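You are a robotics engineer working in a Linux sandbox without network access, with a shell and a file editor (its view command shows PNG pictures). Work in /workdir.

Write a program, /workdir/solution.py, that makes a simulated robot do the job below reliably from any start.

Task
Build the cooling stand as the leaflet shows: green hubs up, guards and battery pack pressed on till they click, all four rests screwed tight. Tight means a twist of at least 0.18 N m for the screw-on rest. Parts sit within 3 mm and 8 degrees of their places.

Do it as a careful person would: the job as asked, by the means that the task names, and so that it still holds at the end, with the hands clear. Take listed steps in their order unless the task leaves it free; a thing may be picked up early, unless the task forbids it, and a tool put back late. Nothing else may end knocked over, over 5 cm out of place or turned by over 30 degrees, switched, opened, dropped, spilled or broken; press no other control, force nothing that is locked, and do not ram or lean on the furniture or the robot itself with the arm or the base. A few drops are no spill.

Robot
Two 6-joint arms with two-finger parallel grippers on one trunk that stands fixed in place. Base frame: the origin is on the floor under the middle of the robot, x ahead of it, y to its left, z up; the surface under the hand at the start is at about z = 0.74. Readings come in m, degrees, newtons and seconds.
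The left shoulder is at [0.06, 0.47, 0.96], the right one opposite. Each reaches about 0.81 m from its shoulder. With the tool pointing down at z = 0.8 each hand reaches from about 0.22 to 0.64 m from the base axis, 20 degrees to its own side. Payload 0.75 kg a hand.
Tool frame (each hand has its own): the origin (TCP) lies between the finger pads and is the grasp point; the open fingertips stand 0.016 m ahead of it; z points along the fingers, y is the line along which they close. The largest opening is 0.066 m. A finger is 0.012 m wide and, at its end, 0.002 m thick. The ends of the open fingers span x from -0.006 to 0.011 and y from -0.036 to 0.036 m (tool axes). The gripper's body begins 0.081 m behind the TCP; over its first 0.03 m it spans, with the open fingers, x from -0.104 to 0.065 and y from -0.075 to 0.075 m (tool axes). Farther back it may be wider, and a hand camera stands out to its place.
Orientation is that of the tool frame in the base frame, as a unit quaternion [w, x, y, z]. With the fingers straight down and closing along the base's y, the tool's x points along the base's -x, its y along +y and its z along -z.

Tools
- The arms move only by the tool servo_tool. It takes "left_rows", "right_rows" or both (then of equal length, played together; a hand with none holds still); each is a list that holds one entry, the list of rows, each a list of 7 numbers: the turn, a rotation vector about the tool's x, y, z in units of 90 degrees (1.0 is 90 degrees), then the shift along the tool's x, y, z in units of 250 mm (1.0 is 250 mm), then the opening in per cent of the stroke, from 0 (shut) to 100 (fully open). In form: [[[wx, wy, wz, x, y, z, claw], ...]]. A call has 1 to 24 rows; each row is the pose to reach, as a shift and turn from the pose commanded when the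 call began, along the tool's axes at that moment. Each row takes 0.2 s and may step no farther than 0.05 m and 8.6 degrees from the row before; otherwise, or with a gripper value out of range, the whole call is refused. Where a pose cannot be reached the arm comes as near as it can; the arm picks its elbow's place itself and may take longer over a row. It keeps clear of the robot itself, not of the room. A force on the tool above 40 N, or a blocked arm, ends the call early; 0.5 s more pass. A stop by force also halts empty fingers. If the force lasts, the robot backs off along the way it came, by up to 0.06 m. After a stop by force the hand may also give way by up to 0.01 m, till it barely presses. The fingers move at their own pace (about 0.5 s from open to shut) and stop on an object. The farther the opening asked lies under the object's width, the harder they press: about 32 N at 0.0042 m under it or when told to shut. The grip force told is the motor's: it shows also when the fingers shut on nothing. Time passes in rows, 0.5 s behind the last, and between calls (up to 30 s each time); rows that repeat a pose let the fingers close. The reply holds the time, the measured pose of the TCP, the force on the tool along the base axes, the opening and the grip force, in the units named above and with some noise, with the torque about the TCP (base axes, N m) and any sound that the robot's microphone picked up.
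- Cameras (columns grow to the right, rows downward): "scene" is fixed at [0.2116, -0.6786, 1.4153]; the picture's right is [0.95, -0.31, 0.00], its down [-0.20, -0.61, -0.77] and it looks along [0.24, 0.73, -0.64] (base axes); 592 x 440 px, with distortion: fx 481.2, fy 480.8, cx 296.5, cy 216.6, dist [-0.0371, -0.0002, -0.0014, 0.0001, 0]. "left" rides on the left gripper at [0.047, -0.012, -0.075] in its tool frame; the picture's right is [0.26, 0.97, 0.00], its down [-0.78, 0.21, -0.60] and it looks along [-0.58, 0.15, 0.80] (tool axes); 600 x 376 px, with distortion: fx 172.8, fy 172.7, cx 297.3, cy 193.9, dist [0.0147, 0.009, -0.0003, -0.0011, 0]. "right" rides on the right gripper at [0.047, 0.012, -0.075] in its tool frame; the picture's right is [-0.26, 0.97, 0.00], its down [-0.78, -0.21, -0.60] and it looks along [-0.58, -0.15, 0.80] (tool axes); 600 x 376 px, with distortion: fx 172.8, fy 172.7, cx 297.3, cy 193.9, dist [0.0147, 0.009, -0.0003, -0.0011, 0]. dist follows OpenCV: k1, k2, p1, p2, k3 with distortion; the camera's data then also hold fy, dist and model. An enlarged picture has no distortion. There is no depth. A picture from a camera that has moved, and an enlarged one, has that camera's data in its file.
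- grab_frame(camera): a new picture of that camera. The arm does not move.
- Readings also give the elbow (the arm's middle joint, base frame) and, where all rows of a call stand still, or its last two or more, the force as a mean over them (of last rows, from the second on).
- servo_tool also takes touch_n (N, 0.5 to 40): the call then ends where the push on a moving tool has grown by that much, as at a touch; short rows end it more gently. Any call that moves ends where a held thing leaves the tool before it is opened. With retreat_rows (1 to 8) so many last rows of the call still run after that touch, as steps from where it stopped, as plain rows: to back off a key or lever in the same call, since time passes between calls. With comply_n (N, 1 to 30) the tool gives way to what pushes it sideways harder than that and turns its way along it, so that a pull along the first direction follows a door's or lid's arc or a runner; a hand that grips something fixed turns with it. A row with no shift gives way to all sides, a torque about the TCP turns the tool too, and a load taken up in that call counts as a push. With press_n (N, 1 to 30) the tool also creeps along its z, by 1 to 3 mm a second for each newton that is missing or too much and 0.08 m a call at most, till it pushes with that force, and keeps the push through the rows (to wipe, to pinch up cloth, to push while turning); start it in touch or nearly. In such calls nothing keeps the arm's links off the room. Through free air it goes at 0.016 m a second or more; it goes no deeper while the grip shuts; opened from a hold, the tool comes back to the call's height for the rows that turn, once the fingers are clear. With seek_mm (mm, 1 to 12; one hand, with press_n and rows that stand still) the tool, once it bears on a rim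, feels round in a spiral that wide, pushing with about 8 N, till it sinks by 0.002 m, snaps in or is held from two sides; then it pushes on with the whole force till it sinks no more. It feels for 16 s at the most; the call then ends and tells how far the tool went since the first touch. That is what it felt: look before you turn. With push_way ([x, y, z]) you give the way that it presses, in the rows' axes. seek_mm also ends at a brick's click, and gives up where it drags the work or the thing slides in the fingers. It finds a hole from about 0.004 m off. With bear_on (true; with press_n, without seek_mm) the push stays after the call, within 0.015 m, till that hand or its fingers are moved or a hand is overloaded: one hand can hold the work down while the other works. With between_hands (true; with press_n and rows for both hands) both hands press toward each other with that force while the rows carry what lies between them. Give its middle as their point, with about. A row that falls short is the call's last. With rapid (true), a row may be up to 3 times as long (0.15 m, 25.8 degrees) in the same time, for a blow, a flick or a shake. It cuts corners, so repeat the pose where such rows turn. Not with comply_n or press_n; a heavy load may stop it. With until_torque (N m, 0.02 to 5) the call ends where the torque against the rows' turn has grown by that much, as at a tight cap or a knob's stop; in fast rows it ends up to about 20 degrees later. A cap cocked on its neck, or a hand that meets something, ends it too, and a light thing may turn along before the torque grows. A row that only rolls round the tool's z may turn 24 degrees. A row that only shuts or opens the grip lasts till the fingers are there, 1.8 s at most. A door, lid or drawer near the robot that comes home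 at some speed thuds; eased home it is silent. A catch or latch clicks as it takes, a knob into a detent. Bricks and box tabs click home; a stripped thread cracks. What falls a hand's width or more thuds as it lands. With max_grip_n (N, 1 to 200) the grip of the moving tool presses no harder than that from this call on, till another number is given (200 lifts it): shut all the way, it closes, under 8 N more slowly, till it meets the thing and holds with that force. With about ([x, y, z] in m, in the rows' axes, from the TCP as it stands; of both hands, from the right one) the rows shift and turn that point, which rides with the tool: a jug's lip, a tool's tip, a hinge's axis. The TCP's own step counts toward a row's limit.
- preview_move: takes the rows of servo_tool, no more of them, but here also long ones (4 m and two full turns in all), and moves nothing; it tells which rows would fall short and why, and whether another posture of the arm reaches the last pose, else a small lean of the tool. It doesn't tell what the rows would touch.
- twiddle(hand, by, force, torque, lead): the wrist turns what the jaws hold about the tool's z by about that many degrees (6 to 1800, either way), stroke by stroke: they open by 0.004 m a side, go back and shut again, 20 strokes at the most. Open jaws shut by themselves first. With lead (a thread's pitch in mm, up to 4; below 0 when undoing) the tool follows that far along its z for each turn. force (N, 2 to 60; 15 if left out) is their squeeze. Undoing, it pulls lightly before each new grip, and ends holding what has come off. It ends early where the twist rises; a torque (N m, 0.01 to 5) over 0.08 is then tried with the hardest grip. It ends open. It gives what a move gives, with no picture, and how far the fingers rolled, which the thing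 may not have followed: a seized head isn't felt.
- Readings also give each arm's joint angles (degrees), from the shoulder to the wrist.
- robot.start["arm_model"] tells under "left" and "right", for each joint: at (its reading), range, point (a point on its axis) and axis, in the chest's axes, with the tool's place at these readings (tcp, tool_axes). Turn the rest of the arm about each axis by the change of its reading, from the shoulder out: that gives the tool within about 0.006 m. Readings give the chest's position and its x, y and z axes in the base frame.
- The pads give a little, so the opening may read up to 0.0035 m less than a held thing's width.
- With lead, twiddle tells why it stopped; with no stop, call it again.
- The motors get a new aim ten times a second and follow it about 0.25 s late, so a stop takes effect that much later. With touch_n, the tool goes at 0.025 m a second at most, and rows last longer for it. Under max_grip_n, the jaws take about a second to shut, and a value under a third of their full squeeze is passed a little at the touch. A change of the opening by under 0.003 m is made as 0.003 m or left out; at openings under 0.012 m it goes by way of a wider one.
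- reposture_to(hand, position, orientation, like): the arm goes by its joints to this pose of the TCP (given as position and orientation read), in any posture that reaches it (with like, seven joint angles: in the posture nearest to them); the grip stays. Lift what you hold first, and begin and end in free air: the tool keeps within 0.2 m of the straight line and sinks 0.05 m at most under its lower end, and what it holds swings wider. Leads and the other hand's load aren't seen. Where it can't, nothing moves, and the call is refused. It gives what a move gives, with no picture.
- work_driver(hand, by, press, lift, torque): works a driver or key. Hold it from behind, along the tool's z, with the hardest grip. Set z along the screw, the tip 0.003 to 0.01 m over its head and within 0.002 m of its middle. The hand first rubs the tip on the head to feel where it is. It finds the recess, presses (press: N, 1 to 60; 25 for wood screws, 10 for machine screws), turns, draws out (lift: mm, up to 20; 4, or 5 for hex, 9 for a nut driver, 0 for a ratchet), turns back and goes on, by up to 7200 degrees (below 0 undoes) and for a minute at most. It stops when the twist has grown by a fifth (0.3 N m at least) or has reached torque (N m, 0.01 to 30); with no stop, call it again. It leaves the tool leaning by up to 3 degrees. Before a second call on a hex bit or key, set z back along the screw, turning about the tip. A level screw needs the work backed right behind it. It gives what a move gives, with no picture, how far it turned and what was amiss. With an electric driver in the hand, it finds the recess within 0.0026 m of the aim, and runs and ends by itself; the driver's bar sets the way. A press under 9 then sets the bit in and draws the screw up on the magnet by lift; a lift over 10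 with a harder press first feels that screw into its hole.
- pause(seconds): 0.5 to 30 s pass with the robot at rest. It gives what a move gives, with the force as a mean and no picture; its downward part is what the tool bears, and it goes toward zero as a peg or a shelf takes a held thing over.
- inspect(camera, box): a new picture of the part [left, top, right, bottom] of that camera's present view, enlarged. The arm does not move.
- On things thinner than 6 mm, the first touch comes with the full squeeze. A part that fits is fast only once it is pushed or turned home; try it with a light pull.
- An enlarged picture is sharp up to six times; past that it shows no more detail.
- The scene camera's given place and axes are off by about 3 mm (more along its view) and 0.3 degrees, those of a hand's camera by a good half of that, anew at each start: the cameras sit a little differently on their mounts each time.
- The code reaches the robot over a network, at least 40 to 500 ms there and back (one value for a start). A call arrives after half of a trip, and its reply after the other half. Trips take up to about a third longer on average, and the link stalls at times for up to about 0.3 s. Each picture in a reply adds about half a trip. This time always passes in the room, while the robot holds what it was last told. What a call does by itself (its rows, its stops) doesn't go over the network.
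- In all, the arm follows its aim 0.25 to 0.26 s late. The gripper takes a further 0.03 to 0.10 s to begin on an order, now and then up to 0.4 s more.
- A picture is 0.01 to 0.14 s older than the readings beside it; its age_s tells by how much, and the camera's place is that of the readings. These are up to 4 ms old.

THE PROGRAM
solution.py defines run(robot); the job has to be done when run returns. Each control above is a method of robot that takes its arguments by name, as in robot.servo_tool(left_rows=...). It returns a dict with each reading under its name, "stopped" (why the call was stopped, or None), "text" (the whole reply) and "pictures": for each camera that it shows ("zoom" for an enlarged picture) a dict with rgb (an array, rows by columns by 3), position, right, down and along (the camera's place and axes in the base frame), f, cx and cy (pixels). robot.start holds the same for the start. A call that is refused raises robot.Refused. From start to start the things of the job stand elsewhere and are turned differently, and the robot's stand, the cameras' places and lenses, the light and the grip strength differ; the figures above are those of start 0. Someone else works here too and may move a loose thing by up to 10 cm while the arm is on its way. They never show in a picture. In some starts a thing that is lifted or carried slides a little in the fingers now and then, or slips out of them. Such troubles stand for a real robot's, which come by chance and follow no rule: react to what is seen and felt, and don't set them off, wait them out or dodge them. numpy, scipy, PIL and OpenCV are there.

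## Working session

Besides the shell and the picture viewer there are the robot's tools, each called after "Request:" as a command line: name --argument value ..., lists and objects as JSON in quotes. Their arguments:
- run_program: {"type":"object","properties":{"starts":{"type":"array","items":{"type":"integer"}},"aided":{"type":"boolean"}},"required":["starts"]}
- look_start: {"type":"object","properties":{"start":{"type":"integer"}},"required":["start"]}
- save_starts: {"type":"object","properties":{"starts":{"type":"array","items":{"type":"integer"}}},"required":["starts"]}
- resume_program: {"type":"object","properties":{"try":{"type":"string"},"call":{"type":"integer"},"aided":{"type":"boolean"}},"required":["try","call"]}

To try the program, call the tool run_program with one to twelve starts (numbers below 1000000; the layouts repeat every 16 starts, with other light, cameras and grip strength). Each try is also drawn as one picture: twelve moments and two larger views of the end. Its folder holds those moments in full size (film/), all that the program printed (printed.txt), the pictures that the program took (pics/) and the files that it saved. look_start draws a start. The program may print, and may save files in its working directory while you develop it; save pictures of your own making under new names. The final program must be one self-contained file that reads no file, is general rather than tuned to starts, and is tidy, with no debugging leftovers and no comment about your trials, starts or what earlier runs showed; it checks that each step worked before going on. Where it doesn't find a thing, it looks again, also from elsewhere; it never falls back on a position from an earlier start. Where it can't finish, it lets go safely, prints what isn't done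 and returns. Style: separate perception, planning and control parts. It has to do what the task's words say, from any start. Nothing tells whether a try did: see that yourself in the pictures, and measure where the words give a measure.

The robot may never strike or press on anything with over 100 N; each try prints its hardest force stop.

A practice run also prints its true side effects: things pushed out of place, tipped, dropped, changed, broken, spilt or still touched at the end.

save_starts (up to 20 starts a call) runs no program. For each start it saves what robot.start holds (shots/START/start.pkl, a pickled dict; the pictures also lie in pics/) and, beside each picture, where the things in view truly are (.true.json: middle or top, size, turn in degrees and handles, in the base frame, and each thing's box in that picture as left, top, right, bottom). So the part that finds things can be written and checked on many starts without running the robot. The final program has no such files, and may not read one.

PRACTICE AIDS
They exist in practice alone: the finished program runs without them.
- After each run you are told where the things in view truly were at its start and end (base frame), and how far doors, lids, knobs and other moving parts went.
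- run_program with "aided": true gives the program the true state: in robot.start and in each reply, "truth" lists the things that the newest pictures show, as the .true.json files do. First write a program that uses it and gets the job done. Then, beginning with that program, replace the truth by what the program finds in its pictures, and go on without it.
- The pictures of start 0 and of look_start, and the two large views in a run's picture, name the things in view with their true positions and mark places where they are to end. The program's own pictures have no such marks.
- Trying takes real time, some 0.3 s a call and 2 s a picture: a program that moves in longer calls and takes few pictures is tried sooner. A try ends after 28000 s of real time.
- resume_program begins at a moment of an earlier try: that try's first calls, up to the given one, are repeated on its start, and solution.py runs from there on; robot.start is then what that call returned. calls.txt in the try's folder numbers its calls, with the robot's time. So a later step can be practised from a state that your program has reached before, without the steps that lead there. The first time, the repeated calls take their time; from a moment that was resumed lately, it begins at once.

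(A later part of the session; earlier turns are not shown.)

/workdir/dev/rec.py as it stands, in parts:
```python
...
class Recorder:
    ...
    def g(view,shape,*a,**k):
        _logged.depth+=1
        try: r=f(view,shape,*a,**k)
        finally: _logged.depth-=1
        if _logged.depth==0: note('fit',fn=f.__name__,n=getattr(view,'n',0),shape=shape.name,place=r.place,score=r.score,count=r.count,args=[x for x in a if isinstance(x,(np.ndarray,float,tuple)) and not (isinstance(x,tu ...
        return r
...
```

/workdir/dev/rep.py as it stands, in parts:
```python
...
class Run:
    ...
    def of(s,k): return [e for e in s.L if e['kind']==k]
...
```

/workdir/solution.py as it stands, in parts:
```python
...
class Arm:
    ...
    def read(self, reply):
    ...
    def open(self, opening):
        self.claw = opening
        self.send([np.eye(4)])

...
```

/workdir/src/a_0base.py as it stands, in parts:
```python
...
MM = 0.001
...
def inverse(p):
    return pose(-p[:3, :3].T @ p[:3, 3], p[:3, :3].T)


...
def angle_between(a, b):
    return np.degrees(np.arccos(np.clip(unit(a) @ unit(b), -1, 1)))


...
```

Request:
run_program --starts '[55,56,57,58,59,60,61,62,63,66,67,68]'

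```text
start 55: the program ran to its end; ended at 1600 s after 1090 calls; force stops 0; side effects: none; picture: runs/037_start55/film.png
truly, at the start (base frame, m): stand plate middle [0.525, 0.1, 0.784], turned -90.0 degrees; dust filter middle [0.407, 0.209, 0.756], turned 75.0 degrees; quiet case fan middle [0.495, 0.522, 0.754], turned 106.0 degrees; dust filter middle [0.372, 0.119, 0.756], turned -45.0 degrees; quiet case fan middle [0.66, 0.391, 0.754], turned 42.0 degrees; dust filter middle [0.402, -0.019, 0.756], turned -113.0 degrees; quiet case fan middle [0.581, 0.534, 0.754], turned -38.0 degrees; spacer post middle [0.539, -0.259, 0.771], turned 130.0 degrees; spacer post middle [0.338, 0.059, 0.771], turned -167.0 degrees; spacer post middle [0.567, -0.32, 0.75], turned 180.0 degrees; spacer post middle [0.572, -0.091, 0.771], turned 10.0 degrees; finger guard middle [0.368, 0.388, 0.756], turned 151.0 degrees; finger guard middle [0.573, 0.361, 0.756], turned -36.0 degrees; finger guard middle [0.349, 0.549, 0.744], turned 76.0 degrees; screw-on rest middle [0.67, -0.196, 0.748], turned -107.0 degrees; screw-on rest middle [0.575, -0.211, 0.76], turned 67.0 degrees
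truly, at the end (base frame, m): stand plate middle [0.52, 0.099, 0.784], turned -91.0 degrees; dust filter middle [0.543, 0.021, 0.772], turned 89.0 degrees; quiet case fan middle [0.544, 0.099, 0.784], turned -1.0 degrees; dust filter middle [0.545, 0.177, 0.772], turned -1.0 degrees; quiet case fan middle [0.543, 0.021, 0.784], turned 89.0 degrees; dust filter middle [0.543, 0.099, 0.772], turned -91.0 degrees; quiet case fan middle [0.545, 0.177, 0.784], turned -91.0 degrees; spacer post middle [0.575, -0.037, 0.787], turned -127.0 degrees; spacer post middle [0.577, 0.235, 0.787], turned -138.0 degrees; spacer post middle [0.465, 0.236, 0.787], turned -110.0 degrees; spacer post middle [0.462, -0.036, 0.787], turned 24.0 degrees; finger guard middle [0.545, 0.177, 0.797], turned 180.0 degrees; finger guard middle [0.544, 0.099, 0.797], turned 0.0 degrees; finger guard middle [0.543, 0.021, 0.797], turned 179.0 degrees; screw-on rest middle [0.465, 0.236, 0.814], turned -129.0 degrees; screw-on rest middle [0.462, -0.036, 0.814], turned 74.0 degrees
spacer post: it is not where it was
The cooling stand is built.

start 56: the program ran to its end; ended at 1634 s after 1003 calls; force stops 0; side effects: none; picture: runs/037_start56/film.png
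truly, at the start (base frame, m): stand plate middle [0.525, 0.05, 0.784], turned -90.0 degrees; dust filter middle [0.355, 0.135, 0.756], turned 85.0 degrees; quiet case fan middle [0.352, 0.435, 0.759], turned 174.0 degrees; dust filter middle [0.425, 0.307, 0.756], turned 92.0 degrees; quiet case fan middle [0.522, 0.474, 0.754], turned -27.0 degrees; dust filter middle [0.359, -0.073, 0.756], turned 121.0 degrees; quiet case fan middle [0.555, 0.386, 0.759], turned -62.0 degrees; spacer post middle [0.522, -0.146, 0.771], turned -37.0 degrees; spacer post middle [0.571, -0.327, 0.771], turned 141.0 degrees; spacer post middle [0.626, 0.109, 0.771], turned 7.0 degrees; spacer post middle [0.652, -0.319, 0.75], turned 86.0 degrees; finger guard middle [0.433, 0.466, 0.753], turned -42.0 degrees; finger guard middle [0.708, 0.444, 0.744], turned -49.0 degrees; finger guard middle [0.501, 0.264, 0.756], turned 156.0 degrees; screw-on rest middle [0.659, -0.196, 0.748], turned -46.0 degrees; screw-on rest middle [0.356, -0.192, 0.76], turned -136.0 degrees
truly, at the end (base frame, m): stand plate middle [0.522, 0.049, 0.784], turned -90.0 degrees; dust filter middle [0.546, 0.048, 0.772], turned -90.0 degrees; quiet case fan middle [0.547, 0.127, 0.784], turned 180.0 degrees; dust filter middle [0.546, 0.127, 0.772], turned 90.0 degrees; quiet case fan middle [0.546, 0.049, 0.784], turned -90.0 degrees; dust filter middle [0.545, -0.029, 0.772], turned 180.0 degrees; quiet case fan middle [0.545, -0.029, 0.784], turned 180.0 degrees; spacer post middle [0.465, -0.087, 0.787], turned -23.0 degrees; spacer post middle [0.577, -0.088, 0.787], turned 163.0 degrees; spacer post middle [0.578, 0.184, 0.787], turned 11.0 degrees; spacer post middle [0.467, 0.186, 0.787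], turned -163.0 degrees; finger guard middle [0.546, 0.127, 0.797], turned -90.0 degrees; finger guard middle [0.545, -0.029, 0.797], turned -90.0 degrees; finger guard middle [0.546, 0.049, 0.797], turned -90.0 degrees; screw-on rest middle [0.467, 0.185, 0.814], turned 11.0 degrees; screw-on rest middle [0.577, -0.088, 0.814], turned -166.0 degrees
The cooling stand is built.

start 57: the program ran to its end; ended at 1872 s after 1082 calls; force stops 0; side effects: none; picture: runs/037_start57/film.png
truly, at the start (base frame, m): stand plate middle [0.525, 0.05, 0.784], turned -90.0 degrees; dust filter middle [0.392, 0.132, 0.756], turned -118.0 degrees; quiet case fan middle [0.492, 0.371, 0.759], turned -119.0 degrees; dust filter middle [0.4, 0.056, 0.756], turned -94.0 degrees; quiet case fan middle [0.572, 0.36, 0.759], turned -177.0 degrees; dust filter middle [0.383, -0.018, 0.756], turned 160.0 degrees; quiet case fan middle [0.579, 0.254, 0.759], turned 56.0 degrees; spacer post middle [0.653, -0.263, 0.759], turned -31.0 degrees; spacer post middle [0.652, -0.221, 0.75], turned 81.0 degrees; spacer post middle [0.565, -0.268, 0.771], turned 30.0 degrees; spacer post middle [0.447, -0.155, 0.771], turned -153.0 degrees; finger guard middle [0.498, 0.525, 0.744], turned 152.0 degrees; finger guard middle [0.374, 0.358, 0.756], turned -65.0 degrees; finger guard middle [0.707, 0.419, 0.744], turned 159.0 degrees; screw-on rest middle [0.502, -0.164, 0.76], turned -16.0 degrees; screw-on rest middle [0.596, -0.324, 0.76], turned -143.0 degrees
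truly, at the end (base frame, m): stand plate middle [0.524, 0.049, 0.784], turned -91.0 degrees; dust filter middle [0.549, 0.127, 0.772], turned -90.0 degrees; quiet case fan middle [0.548, 0.049, 0.784], turned 90.0 degrees; dust filter middle [0.547, -0.029, 0.772], turned 179.0 degrees; quiet case fan middle [0.548, -0.029, 0.784], turned 89.0 degrees; dust filter middle [0.548, 0.048, 0.772], turned -91.0 degrees; quiet case fan middle [0.549, 0.127, 0.784], turned 90.0 degrees; spacer post middle [0.579, -0.087, 0.787], turned -9.0 degrees; spacer post middle [0.469, 0.185, 0.787], turned -95.0 degrees; spacer post middle [0.466, -0.086, 0.787], turned 50.0 degrees; spacer post middle [0.582, 0.184, 0.787], turned -106.0 degrees; finger guard middle [0.549, 0.127, 0.797], turned 179.0 degrees; finger guard middle [0.548, 0.049, 0.797], turned 89.0 degrees; finger guard middle [0.547, -0.029, 0.797], turned 89.0 degrees; screw-on rest middle [0.469, 0.185, 0.814], turned 37.0 degrees; screw-on rest middle [0.579, -0.088, 0.814], turned -143.0 degrees
finger guard: it is not where it was
finger guard: stopped in row 8 (right hand): the held thing left the tool; the commanded pose is now the measured one
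The cooling stand is built.

start 58: the program ran to its end; ended at 2060 s after 1007 calls; force stops 0; side effects: none; picture: runs/037_start58/film.png
truly, at the start (base frame, m): stand plate middle [0.525, 0.05, 0.784], turned -90.0 degrees; dust filter middle [0.395, 0.204, 0.756], turned -63.0 degrees; quiet case fan middle [0.548, 0.466, 0.756], turned 117.0 degrees; dust filter middle [0.365, 0.081, 0.756], turned -156.0 degrees; quiet case fan middle [0.435, 0.3, 0.759], turned 169.0 degrees; dust filter middle [0.373, -0.093, 0.756], turned -52.0 degrees; quiet case fan middle [0.676, 0.384, 0.747], turned 24.0 degrees; spacer post middle [0.403, -0.21, 0.771], turned 80.0 degrees; spacer post middle [0.339, -0.021, 0.771], turned -55.0 degrees; spacer post middle [0.652, -0.228, 0.759], turned 76.0 degrees; spacer post middle [0.52, -0.233, 0.771], turned -107.0 degrees; finger guard middle [0.35, 0.499, 0.744], turned 16.0 degrees; finger guard middle [0.579, 0.303, 0.756], turned -161.0 degrees; finger guard middle [0.575, 0.385, 0.756], turned -90.0 degrees; screw-on rest middle [0.564, -0.165, 0.76], turned -56.0 degrees; screw-on rest middle [0.352, -0.241, 0.76], turned -25.0 degrees
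truly, at the end (base frame, m): stand plate middle [0.52, 0.05, 0.784], turned -91.0 degrees; dust filter middle [0.543, 0.049, 0.772], turned 89.0 degrees; quiet case fan middle [0.546, 0.128, 0.784], turned 89.0 degrees; dust filter middle [0.545, 0.128, 0.772], turned -91.0 degrees; quiet case fan middle [0.543, 0.049, 0.784], turned -1.0 degrees; dust filter middle [0.542, -0.028, 0.772], turned -1.0 degrees; quiet case fan middle [0.542, -0.028, 0.784], turned -91.0 degrees; spacer post middle [0.461, -0.084, 0.787], turned 79.0 degrees; spacer post middle [0.572, -0.087, 0.787], turned -84.0 degrees; spacer post middle [0.467, 0.188, 0.787], turned 150.0 degrees; spacer post middle [0.579, 0.185, 0.787], turned -52.0 degrees; finger guard middle [0.544, 0.05, 0.797], turned 179.0 degrees; finger guard middle [0.542, -0.028, 0.797], turned 89.0 degrees; finger guard middle [0.546, 0.127, 0.797], turned -91.0 degrees; screw-on rest middle [0.467, 0.187, 0.814], turned -5.0 degrees; screw-on rest middle [0.461, -0.085, 0.814], turned -32.0 degrees
battery pack: it lies on its side
The cooling stand is built.

start 59: the program ran to its end; ended at 1563 s after 999 calls; force stops 0; side effects: none; picture: runs/037_start59/film.png
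truly, at the start (base frame, m): stand plate middle [0.525, 0.05, 0.784], turned -90.0 degrees; dust filter middle [0.385, 0.205, 0.756], turned 126.0 degrees; quiet case fan middle [0.46, 0.363, 0.759], turned 119.0 degrees; dust filter middle [0.367, 0.067, 0.756], turned -179.0 degrees; quiet case fan middle [0.365, 0.301, 0.759], turned 136.0 degrees; dust filter middle [0.38, -0.045, 0.756], turned -90.0 degrees; quiet case fan middle [0.463, 0.458, 0.757], turned -64.0 degrees; spacer post middle [0.407, -0.096, 0.771], turned -88.0 degrees; spacer post middle [0.466, -0.259, 0.771], turned 140.0 degrees; spacer post middle [0.539, -0.132, 0.771], turned 36.0 degrees; spacer post middle [0.451, -0.322, 0.771], turned -109.0 degrees; finger guard middle [0.385, 0.385, 0.756], turned -90.0 degrees; finger guard middle [0.579, 0.459, 0.754], turned 11.0 degrees; finger guard middle [0.577, 0.253, 0.756], turned -144.0 degrees; screw-on rest middle [0.56, -0.345, 0.76], turned -127.0 degrees; screw-on rest middle [0.373, -0.262, 0.76], turned -52.0 degrees
truly, at the end (base frame, m): stand plate middle [0.522, 0.048, 0.784], turned -91.0 degrees; dust filter middle [0.548, 0.125, 0.772], turned 179.0 degrees; quiet case fan middle [0.546, 0.047, 0.784], turned -91.0 degrees; dust filter middle [0.546, 0.047, 0.772], turned -1.0 degrees; quiet case fan middle [0.544, -0.031, 0.784], turned 89.0 degrees; dust filter middle [0.543, -0.031, 0.772], turned -91.0 degrees; quiet case fan middle [0.547, 0.125, 0.784], turned -91.0 degrees; spacer post middle [0.574, -0.089, 0.787], turned -104.0 degrees; spacer post middle [0.581, 0.182, 0.787], turned -162.0 degrees; spacer post middle [0.469, 0.185, 0.787], turned 92.0 degrees; spacer post middle [0.462, -0.086, 0.787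], turned -81.0 degrees; finger guard middle [0.546, 0.047, 0.797], turned 89.0 degrees; finger guard middle [0.548, 0.125, 0.797], turned -91.0 degrees; finger guard middle [0.544, -0.031, 0.797], turned 179.0 degrees; screw-on rest middle [0.581, 0.182, 0.814], turned -56.0 degrees; screw-on rest middle [0.462, -0.087, 0.814], turned -59.0 degrees
fan: it is not where it was
The cooling stand is built.

start 60: the program ran to its end; ended at 1406 s after 889 calls; force stops 0; side effects: none; picture: runs/037_start60/film.png
truly, at the start (base frame, m): stand plate middle [0.475, 0.05, 0.784], turned -90.0 degrees; dust filter middle [0.605, 0.331, 0.751], turned -64.0 degrees; quiet case fan middle [0.341, 0.153, 0.759], turned -24.0 degrees; dust filter middle [0.352, 0.06, 0.756], turned -157.0 degrees; quiet case fan middle [0.423, 0.307, 0.759], turned -171.0 degrees; dust filter middle [0.323, -0.215, 0.756], turned 100.0 degrees; quiet case fan middle [0.404, 0.464, 0.756], turned 128.0 degrees; spacer post middle [0.616, -0.234, 0.759], turned 131.0 degrees; spacer post middle [0.421, -0.235, 0.771], turned -114.0 degrees; spacer post middle [0.571, -0.21, 0.771], turned 177.0 degrees; spacer post middle [0.367, -0.278, 0.771], turned 83.0 degrees; finger guard middle [0.388, 0.38, 0.756], turned -71.0 degrees; finger guard middle [0.333, 0.283, 0.756], turned 144.0 degrees; finger guard middle [0.52, 0.459, 0.754], turned 109.0 degrees; screw-on rest middle [0.304, -0.096, 0.76], turned -35.0 degrees; screw-on rest middle [0.504, -0.292, 0.76], turned 12.0 degrees
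truly, at the end (base frame, m): stand plate middle [0.47, 0.048, 0.784], turned -92.0 degrees; dust filter middle [0.494, 0.047, 0.772], turned -92.0 degrees; quiet case fan middle [0.494, 0.047, 0.784], turned -2.0 degrees; dust filter middle [0.496, 0.126, 0.772], turned -92.0 degrees; quiet case fan middle [0.492, -0.03, 0.784], turned 178.0 degrees; dust filter middle [0.492, -0.03, 0.772], turned -1.0 degrees; quiet case fan middle [0.496, 0.126, 0.784], turned 88.0 degrees; spacer post middle [0.418, 0.186, 0.787], turned -148.0 degrees; spacer post middle [0.53, 0.183, 0.787], turned -56.0 degrees; spacer post middle [0.41, -0.086, 0.787], turned -171.0 degrees; spacer post middle [0.522, -0.089, 0.787], turned 96.0 degrees; finger guard middle [0.492, -0.03, 0.797], turned -1.0 degrees; finger guard middle [0.496, 0.126, 0.797], turned 179.0 degrees; finger guard middle [0.494, 0.048, 0.797], turned -2.0 degrees; screw-on rest middle [0.53, 0.183, 0.814], turned -14.0 degrees; screw-on rest middle [0.418, 0.186, 0.814], turned 80.0 degrees
fan: it is not where it was
battery pack: stopped in row 8 (right hand): the held thing left the tool; the commanded pose is now the measured one
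The cooling stand is built.

start 61: the program ran to its end; ended at 1556 s after 937 calls; force stops 0; side effects: none; picture: runs/037_start61/film.png
truly, at the start (base frame, m): stand plate middle [0.475, 0.1, 0.784], turned -90.0 degrees; dust filter middle [0.324, 0.255, 0.756], turned 132.0 degrees; quiet case fan middle [0.429, 0.527, 0.754], turned -150.0 degrees; dust filter middle [0.337, 0.359, 0.756], turned -118.0 degrees; quiet case fan middle [0.568, 0.434, 0.759], turned 119.0 degrees; dust filter middle [0.378, -0.252, 0.756], turned -170.0 degrees; quiet case fan middle [0.304, 0.121, 0.759], turned -99.0 degrees; spacer post middle [0.55, -0.225, 0.771], turned 29.0 degrees; spacer post middle [0.485, -0.201, 0.771], turned 26.0 degrees; spacer post middle [0.302, -0.235, 0.771], turned -83.0 degrees; spacer post middle [0.484, -0.139, 0.771], turned 11.0 degrees; finger guard middle [0.436, 0.432, 0.756], turned -62.0 degrees; finger guard middle [0.556, 0.518, 0.752], turned -80.0 degrees; finger guard middle [0.54, 0.323, 0.756], turned -35.0 degrees; screw-on rest middle [0.495, -0.255, 0.76], turned -3.0 degrees; screw-on rest middle [0.302, 0.016, 0.76], turned -180.0 degrees
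truly, at the end (base frame, m): stand plate middle [0.47, 0.1, 0.784], turned -91.0 degrees; dust filter middle [0.493, 0.099, 0.772], turned 89.0 degrees; quiet case fan middle [0.495, 0.178, 0.784], turned 179.0 degrees; dust filter middle [0.495, 0.177, 0.772], turned -92.0 degrees; quiet case fan middle [0.494, 0.099, 0.784], turned 89.0 degrees; dust filter middle [0.493, 0.022, 0.772], turned 89.0 degrees; quiet case fan middle [0.492, 0.021, 0.784], turned 89.0 degrees; spacer post middle [0.412, -0.035, 0.787], turned 44.0 degrees; spacer post middle [0.523, -0.037, 0.787], turned 40.0 degrees; spacer post middle [0.528, 0.235, 0.787], turned -39.0 degrees; spacer post middle [0.416, 0.237, 0.787], turned 55.0 degrees; finger guard middle [0.493, 0.021, 0.797], turned -1.0 degrees; finger guard middle [0.495, 0.177, 0.797], turned 179.0 degrees; finger guard middle [0.494, 0.099, 0.797], turned -1.0 degrees; screw-on rest middle [0.416, 0.237, 0.814], turned 51.0 degrees; screw-on rest middle [0.528, 0.235, 0.814], turned -158.0 degrees
dust filter: it lies askew in the fingers
fan: it is not where it was
The cooling stand is built.

start 62: the program ran to its end; ended at 1866 s after 1029 calls; force stops 0; side effects: none; picture: runs/037_start62/film.png
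truly, at the start (base frame, m): stand plate middle [0.525, 0.05, 0.784], turned -90.0 degrees; dust filter middle [0.355, 0.134, 0.756], turned 175.0 degrees; quiet case fan middle [0.451, 0.459, 0.757], turned -86.0 degrees; dust filter middle [0.38, 0.05, 0.756], turned -90.0 degrees; quiet case fan middle [0.363, 0.461, 0.757], turned -34.0 degrees; dust filter middle [0.38, -0.045, 0.756], turned -90.0 degrees; quiet case fan middle [0.665, 0.33, 0.753], turned -46.0 degrees; spacer post middle [0.376, -0.232, 0.771], turned 112.0 degrees; spacer post middle [0.355, -0.295, 0.771], turned -65.0 degrees; spacer post middle [0.479, -0.154, 0.771], turned 38.0 degrees; spacer post middle [0.62, -0.319, 0.771], turned 74.0 degrees; finger guard middle [0.473, 0.366, 0.756], turned -41.0 degrees; finger guard middle [0.659, 0.408, 0.751], turned -19.0 degrees; finger guard middle [0.557, 0.344, 0.756], turned 43.0 degrees; screw-on rest middle [0.49, -0.266, 0.76], turned -48.0 degrees; screw-on rest middle [0.417, -0.299, 0.76], turned 37.0 degrees
truly, at the end (base frame, m): stand plate middle [0.515, 0.047, 0.784], turned -93.0 degrees; dust filter middle [0.539, 0.045, 0.772], turned -3.0 degrees; quiet case fan middle [0.539, 0.046, 0.784], turned 177.0 degrees; dust filter middle [0.543, 0.123, 0.772], turned -3.0 degrees; quiet case fan middle [0.543, 0.123, 0.784], turned -93.0 degrees; dust filter middle [0.535, -0.032, 0.772], turned -93.0 degrees; quiet case fan middle [0.535, -0.032, 0.784], turned -3.0 degrees; spacer post middle [0.465, 0.186, 0.787], turned 168.0 degrees; spacer post middle [0.576, 0.18, 0.787], turned -8.0 degrees; spacer post middle [0.452, -0.086, 0.787], turned 48.0 degrees; spacer post middle [0.564, -0.092, 0.787], turned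 86.0 degrees; finger guard middle [0.542, 0.124, 0.797], turned -3.0 degrees; finger guard middle [0.539, 0.046, 0.797], turned -3.0 degrees; finger guard middle [0.535, -0.032, 0.797], turned -3.0 degrees; screw-on rest middle [0.452, -0.086, 0.814], turned -40.0 degrees; screw-on rest middle [0.577, 0.18, 0.814], turned 89.0 degrees
dust filter: it is not where it was
The cooling stand is built.

start 63: the program ran to its end; ended at 1606 s after 1080 calls; force stops 0; side effects: none; picture: runs/037_start63/film.png
truly, at the start (base frame, m): stand plate middle [0.525, 0.05, 0.784], turned -90.0 degrees; dust filter middle [0.479, 0.248, 0.756], turned 173.0 degrees; quiet case fan middle [0.367, 0.24, 0.759], turned -63.0 degrees; dust filter middle [0.4, 0.055, 0.756], turned 129.0 degrees; quiet case fan middle [0.4, 0.484, 0.747], turned -3.0 degrees; dust filter middle [0.682, -0.223, 0.744], turned 107.0 degrees; quiet case fan middle [0.647, 0.301, 0.755], turned -97.0 degrees; spacer post middle [0.342, -0.117, 0.771], turned 171.0 degrees; spacer post middle [0.396, -0.243, 0.771], turned -152.0 degrees; spacer post middle [0.512, -0.229, 0.771], turned -179.0 degrees; spacer post middle [0.582, -0.262, 0.771], turned 145.0 degrees; finger guard middle [0.385, 0.385, 0.756], turned -90.0 degrees; finger guard middle [0.454, 0.356, 0.756], turned 1.0 degrees; finger guard middle [0.547, 0.433, 0.756], turned -12.0 degrees; screw-on rest middle [0.362, -0.174, 0.76], turned -36.0 degrees; screw-on rest middle [0.495, -0.279, 0.76], turned 159.0 degrees
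truly, at the end (base frame, m): stand plate middle [0.523, 0.05, 0.784], turned -89.0 degrees; dust filter middle [0.547, 0.05, 0.772], turned 1.0 degrees; quiet case fan middle [0.546, 0.128, 0.784], turned 1.0 degrees; dust filter middle [0.546, 0.129, 0.772], turned -180.0 degrees; quiet case fan middle [0.547, 0.05, 0.784], turned 91.0 degrees; dust filter middle [0.548, -0.027, 0.772], turned 91.0 degrees; quiet case fan middle [0.548, -0.027, 0.784], turned -89.0 degrees; spacer post middle [0.577, 0.187, 0.787], turned -169.0 degrees; spacer post middle [0.465, 0.185, 0.787], turned -121.0 degrees; spacer post middle [0.468, -0.086, 0.787], turned -165.0 degrees; spacer post middle [0.58, -0.085, 0.787], turned 160.0 degrees; finger guard middle [0.547, 0.051, 0.797], turned 91.0 degrees; finger guard middle [0.547, -0.027, 0.797], turned -89.0 degrees; finger guard middle [0.546, 0.129, 0.797], turned 1.0 degrees; screw-on rest middle [0.58, -0.085, 0.814], turned -63.0 degrees; screw-on rest middle [0.468, -0.086, 0.814], turned 173.0 degrees
spacer post: stopped in row 8 (left hand): the held thing left the tool; the commanded pose is now the measured one
The cooling stand is built.

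start 66: the program ran to its end; ended at 1675 s after 1002 calls; force stops 0; side effects: none; picture: runs/037_start66/film.png
truly, at the start (base frame, m): stand plate middle [0.525, 0.05, 0.784], turned -90.0 degrees; dust filter middle [0.374, 0.181, 0.756], turned 84.0 degrees; quiet case fan middle [0.409, 0.329, 0.759], turned 172.0 degrees; dust filter middle [0.364, 0.073, 0.756], turned -170.0 degrees; quiet case fan middle [0.528, 0.473, 0.754], turned 81.0 degrees; dust filter middle [0.403, -0.012, 0.756], turned 108.0 degrees; quiet case fan middle [0.605, 0.281, 0.759], turned 120.0 degrees; spacer post middle [0.467, -0.317, 0.771], turned -63.0 degrees; spacer post middle [0.542, -0.285, 0.771], turned 78.0 degrees; spacer post middle [0.431, -0.14, 0.771], turned -53.0 degrees; spacer post middle [0.65, -0.277, 0.759], turned 174.0 degrees; finger guard middle [0.368, 0.448, 0.756], turned 110.0 degrees; finger guard middle [0.419, 0.257, 0.756], turned 168.0 degrees; finger guard middle [0.718, 0.386, 0.744], turned 4.0 degrees; screw-on rest middle [0.6, -0.273, 0.76], turned 96.0 degrees; screw-on rest middle [0.573, -0.347, 0.76], turned -98.0 degrees
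truly, at the end (base frame, m): stand plate middle [0.524, 0.049, 0.784], turned -90.0 degrees; dust filter middle [0.548, 0.049, 0.772], turned 0.0 degrees; quiet case fan middle [0.548, 0.049, 0.784], turned 0.0 degrees; dust filter middle [0.548, -0.028, 0.772], turned 180.0 degrees; quiet case fan middle [0.548, 0.128, 0.784], turned 0.0 degrees; dust filter middle [0.548, 0.127, 0.772], turned 180.0 degrees; quiet case fan middle [0.548, -0.028, 0.784], turned 90.0 degrees; spacer post middle [0.468, -0.086, 0.787], turned -33.0 degrees; spacer post middle [0.468, 0.186, 0.787], turned 152.0 degrees; spacer post middle [0.58, 0.185, 0.787], turned -9.0 degrees; spacer post middle [0.579, -0.086, 0.787], turned -172.0 degrees; finger guard middle [0.548, 0.049, 0.797], turned -90.0 degrees; finger guard middle [0.548, 0.127, 0.797], turned -180.0 degrees; finger guard middle [0.548, -0.029, 0.797], turned 0.0 degrees; screw-on rest middle [0.468, 0.186, 0.814], turned 166.0 degrees; screw-on rest middle [0.58, 0.185, 0.814], turned -30.0 degrees
battery pack: it lies askew in the fingers
The cooling stand is built.

start 67: the program ran to its end; ended at 1392 s after 899 calls; force stops 0; side effects: none; picture: runs/037_start67/film.png
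truly, at the start (base frame, m): stand plate middle [0.475, 0.05, 0.784], turned -90.0 degrees; dust filter middle [0.352, 0.159, 0.756], turned -5.0 degrees; quiet case fan middle [0.308, 0.29, 0.759], turned -177.0 degrees; dust filter middle [0.35, 0.059, 0.756], turned -115.0 degrees; quiet case fan middle [0.45, 0.353, 0.759], turned 65.0 degrees; dust filter middle [0.464, -0.22, 0.756], turned -29.0 degrees; quiet case fan middle [0.49, 0.473, 0.755], turned -52.0 degrees; spacer post middle [0.363, -0.012, 0.771], turned -79.0 degrees; spacer post middle [0.289, -0.219, 0.771], turned 175.0 degrees; spacer post middle [0.528, -0.28, 0.771], turned -34.0 degrees; spacer post middle [0.478, -0.29, 0.771], turned 171.0 degrees; finger guard middle [0.366, 0.361, 0.756], turned 16.0 degrees; finger guard middle [0.699, 0.365, 0.744], turned 142.0 degrees; finger guard middle [0.537, 0.382, 0.756], turned -123.0 degrees; screw-on rest middle [0.374, -0.321, 0.76], turned 33.0 degrees; screw-on rest middle [0.431, -0.321, 0.76], turned -140.0 degrees
truly, at the end (base frame, m): stand plate middle [0.471, 0.05, 0.784], turned -90.0 degrees; dust filter middle [0.496, 0.049, 0.772], turned 180.0 degrees; quiet case fan middle [0.495, -0.028, 0.784], turned 180.0 degrees; dust filter middle [0.496, 0.127, 0.772], turned -90.0 degrees; quiet case fan middle [0.496, 0.127, 0.784], turned 90.0 degrees; dust filter middle [0.495, -0.028, 0.772], turned 0.0 degrees; quiet case fan middle [0.496, 0.049, 0.784], turned -91.0 degrees; spacer post middle [0.529, 0.185, 0.787], turned -50.0 degrees; spacer post middle [0.526, -0.087, 0.787], turned 174.0 degrees; spacer post middle [0.415, -0.086, 0.787], turned -22.0 degrees; spacer post middle [0.416, 0.186, 0.787], turned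 -131.0 degrees; finger guard middle [0.495, 0.049, 0.797], turned 90.0 degrees; finger guard middle [0.495, -0.029, 0.797], turned 90.0 degrees; finger guard middle [0.496, 0.127, 0.797], turned -90.0 degrees; screw-on rest middle [0.414, -0.086, 0.814], turned 43.0 degrees; screw-on rest middle [0.416, 0.186, 0.814], turned -87.0 degrees
dust filter: it is not where it was
fan: it lies askew in the fingers
The cooling stand is built.

start 68: the program ran to its end; ended at 1742 s after 1182 calls; force stops 0; side effects: none; picture: runs/037_start68/film.png
truly, at the start (base frame, m): stand plate middle [0.525, 0.15, 0.784], turned -90.0 degrees; dust filter middle [0.38, 0.245, 0.756], turned -90.0 degrees; quiet case fan middle [0.472, 0.557, 0.757], turned 94.0 degrees; dust filter middle [0.392, 0.16, 0.756], turned -73.0 degrees; quiet case fan middle [0.504, 0.355, 0.759], turned 88.0 degrees; dust filter middle [0.367, 0.052, 0.756], turned -149.0 degrees; quiet case fan middle [0.663, 0.531, 0.753], turned -68.0 degrees; spacer post middle [0.516, -0.221, 0.771], turned 31.0 degrees; spacer post middle [0.537, -0.092, 0.771], turned -50.0 degrees; spacer post middle [0.38, -0.213, 0.771], turned -163.0 degrees; spacer post middle [0.567, -0.164, 0.771], turned 29.0 degrees; finger guard middle [0.572, 0.48, 0.756], turned -25.0 degrees; finger guard middle [0.382, 0.36, 0.756], turned 32.0 degrees; finger guard middle [0.374, 0.623, 0.744], turned -146.0 degrees; screw-on rest middle [0.343, -0.029, 0.76], turned 173.0 degrees; screw-on rest middle [0.448, -0.227, 0.76], turned 114.0 degrees
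truly, at the end (base frame, m): stand plate middle [0.524, 0.149, 0.784], turned -90.0 degrees; dust filter middle [0.548, 0.07, 0.772], turned 90.0 degrees; quiet case fan middle [0.548, 0.149, 0.784], turned 0.0 degrees; dust filter middle [0.548, 0.149, 0.772], turned 0.0 degrees; quiet case fan middle [0.548, 0.226, 0.784], turned 90.0 degrees; dust filter middle [0.548, 0.227, 0.772], turned -90.0 degrees; quiet case fan middle [0.548, 0.07, 0.784], turned -90.0 degrees; spacer post middle [0.579, 0.285, 0.787], turned 105.0 degrees; spacer post middle [0.468, 0.285, 0.787], turned 10.0 degrees; spacer post middle [0.581, 0.013, 0.787], turned 1.0 degrees; spacer post middle [0.469, 0.012, 0.787], turned 43.0 degrees; finger guard middle [0.548, 0.149, 0.797], turned 0.0 degrees; finger guard middle [0.548, 0.071, 0.797], turned 180.0 degrees; finger guard middle [0.548, 0.227, 0.797], turned -180.0 degrees; screw-on rest middle [0.58, 0.013, 0.814], turned 106.0 degrees; screw-on rest middle [0.468, 0.012, 0.814], turned 118.0 degrees
The cooling stand is built.
```

```bash
cd /workdir/dev; cat > chk.py <<'EOF'
from rep import *
for d in sorted(glob.glob('../runs/'+sys.argv[1])):
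    r=Run(os.path.basename(d)); tw=[]
    for e in r.L:
        if e['kind']=='strokeplan': seq=[]
        if e['kind']=='tighten': seq.append(e['tw'])
        if e['kind']=='tight':
            fr=[x for t in seq[:-1] if t.max()<14 for x in t]; a=np.sort(np.concatenate(seq)); tw.append('%.0f-%.0f'%(a[-2:].mean(),np.mean(fr or [5])))
    s=[e for e in r.of('seated') if 'rest' not in e['shape']]
    print(d[8:],[e['r']['heard'] for e in r.of('call') if e['r'].get('heard')],*tw,'worst off %.1f'%max(np.linalg.norm(e['off']) for e in s),'min score %.2f'%min(e['score'] for e in s),'maxF %.0f'%max(np.linalg.norm(e['r'][k+'_wrist_force']) for e in r.of('call') for k in('left','right') if k+'_wrist_force' in e['r']))
EOF
python3 chk.py '037_*'; python3 - <<'EOF'
from rep import *
for run in('037_start61','037_start66','037_start67'):
    r=Run(run); i=[k for k,e in enumerate(r.L) if e['kind']=='setback' and 'askew' in e['why']][0]
    p=[e for e in r.L[:i] if e['kind']=='plan'][-1]; f=[e for e in r.L[:i] if e['kind']=='fit'][-3:]; 
    print(run,p['shape'],p['side'],'c%.1f'%p['cost'],p['at'].round(),'lean',p['lean'].round(),p['q'].round(),[(e['n'],e['fn'],round(e['score'],2),round(angle_between(e['place'][:3,2],Z),1)) for e in f])
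    t=r.looks[f[-1]['n']]['tool']; g=inverse(f[-1]['place'])@t; print('   grip lean',angle_between(g[:3,2],-Z).round(1),g[:3,3]/MM)
    print('   next',[(e['side'],e['final'],round(e['cost'],1),e['lean'].round()) for e in r.L[i:] if e['kind']=='plan'][:2])
EOF
```

```text
037_start55 ['snap', 'snap', 'snap', 'snap'] 37-0 28-4 36-4 29-4 worst off 1.2 min score 0.70 maxF 27
037_start56 ['snap', 'snap', 'snap', 'snap'] 32--2 29-4 34-4 30-2 worst off 1.0 min score 0.67 maxF 32
037_start57 ['snap', 'snap', 'snap', 'snap'] 30--1 31-2 31-3 31-6 worst off 1.2 min score 0.67 maxF 27
037_start58 ['snap', 'snap', 'snap', 'snap'] 31-4 33-2 33-6 36-5 worst off 1.0 min score 0.67 maxF 25
037_start59 ['snap', 'snap', 'snap', 'snap'] 43-5 31-1 32-5 31-4 worst off 0.9 min score 0.68 maxF 29
037_start60 ['snap', 'snap', 'snap', 'snap'] 30--4 28-5 31-6 29-6 worst off 0.9 min score 0.71 maxF 29
037_start61 ['snap', 'snap', 'snap', 'snap'] 35-0 32-6 34-5 29-5 worst off 0.9 min score 0.68 maxF 29
037_start62 ['snap', 'snap', 'snap', 'snap'] 32--4 33-1 32-6 29-2 worst off 1.0 min score 0.66 maxF 23
037_start63 ['snap', 'snap', 'snap', 'snap'] 42-1 35-4 30-4 30-7 worst off 1.0 min score 0.68 maxF 25
037_start66 ['snap', 'snap', 'snap', 'snap'] 29-6 32-1 30-5 29-5 worst off 1.2 min score 0.65 maxF 27
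037_start67 ['snap', 'snap', 'snap', 'snap'] 29-4 31-4 32-5 33-5 worst off 0.7 min score 0.66 maxF 30
037_start68 ['snap', 'snap', 'snap', 'snap'] 28--0 30-5 28-1 31-6 worst off 0.7 min score 0.70 maxF 26
037_start61 dust filter right c10.5 [ 382. -249.  756.] lean 45.0 [ 60.  63.  49. -50.  53. -94.] [(135, 'search_shape', 0.91, np.float64(1.9)), (137, 'search_shape', 0.89, np.float64(0.9)), (141, 'find_held', 0.9, np.float64(0.1))]
   grip lean 45.2 [13.84 -0.13  4.51]
   next [('right', True, np.float64(10.1), np.float64(45.0)), ('left', True, np.float64(0.3), np.float64(5.0))]
037_start66 battery pack right c8.6 [ 379. -260.  762.] lean 30.0 [ 45.  64.  40.  25.  57. -55.] [(328, 'search_shape', 0.92, np.float64(1.1)), (330, 'search_shape', 0.83, np.float64(0.7)), (334, 'find_held', 0.69, np.float64(0.4))]
   grip lean 30.2 [ 0.2  -2.04  7.32]
   next [('left', True, np.float64(1.1), np.float64(10.0)), ('right', True, np.float64(2.1), np.float64(20.0))]
037_start67 fan left c10.9 [312. 285. 760.] lean 35.0 [-41.  64.  42. -32.  54.  64.] [(209, 'search_shape', 0.86, np.float64(0.2)), (211, 'search_shape', 0.84, np.float64(0.1)), (215, 'find_held', 0.76, np.float64(0.3))]
   grip lean 34.8 [-4.47  0.49  5.01]
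   next [('right', True, np.float64(2.5), np.float64(20.0)), ('left', True, np.float64(0.7), np.float64(0.0))]
```

```bash
cd /workdir && cat mk.sh && ./mk.sh && wc -l solution.py && awk 'length>120' solution.py | head && grep -n -E "note\(|snapshot\(|open\(|pickle|truth|aided" solution.py | head -20; python3 -c "import ast,sys; ast.parse(open('/workdir/solution.py').read()); print('ok')"
```

```text
#!/bin/bash
# mk.sh            : builds the final solution.py (logging lines left out)
# mk.sh experiment : builds solution.py from the sources, the recorder and one experiment
cd /workdir
if [ -z "$1" ]; then cat src/*.py | grep -vE '^\s*(note|snapshot)\(' > solution.py; else cat src/*.py dev/rec.py dev/state.py dev/x_$1.py > solution.py; fi
python3 -m py_compile solution.py && wc -l solution.py
2147 solution.py
2147 solution.py
1473:    def open(self, opening):
1633:        arm.open(min(self.grip.width + PUT_SPARE, WIDEST))
1669:            arm.open(min(arm.opening + PUT_SPARE, WIDEST))
1801:                arm.open(wide)
1811:            arm.open(wide)
1896:            hand.arm.open(0.015)
ok
```

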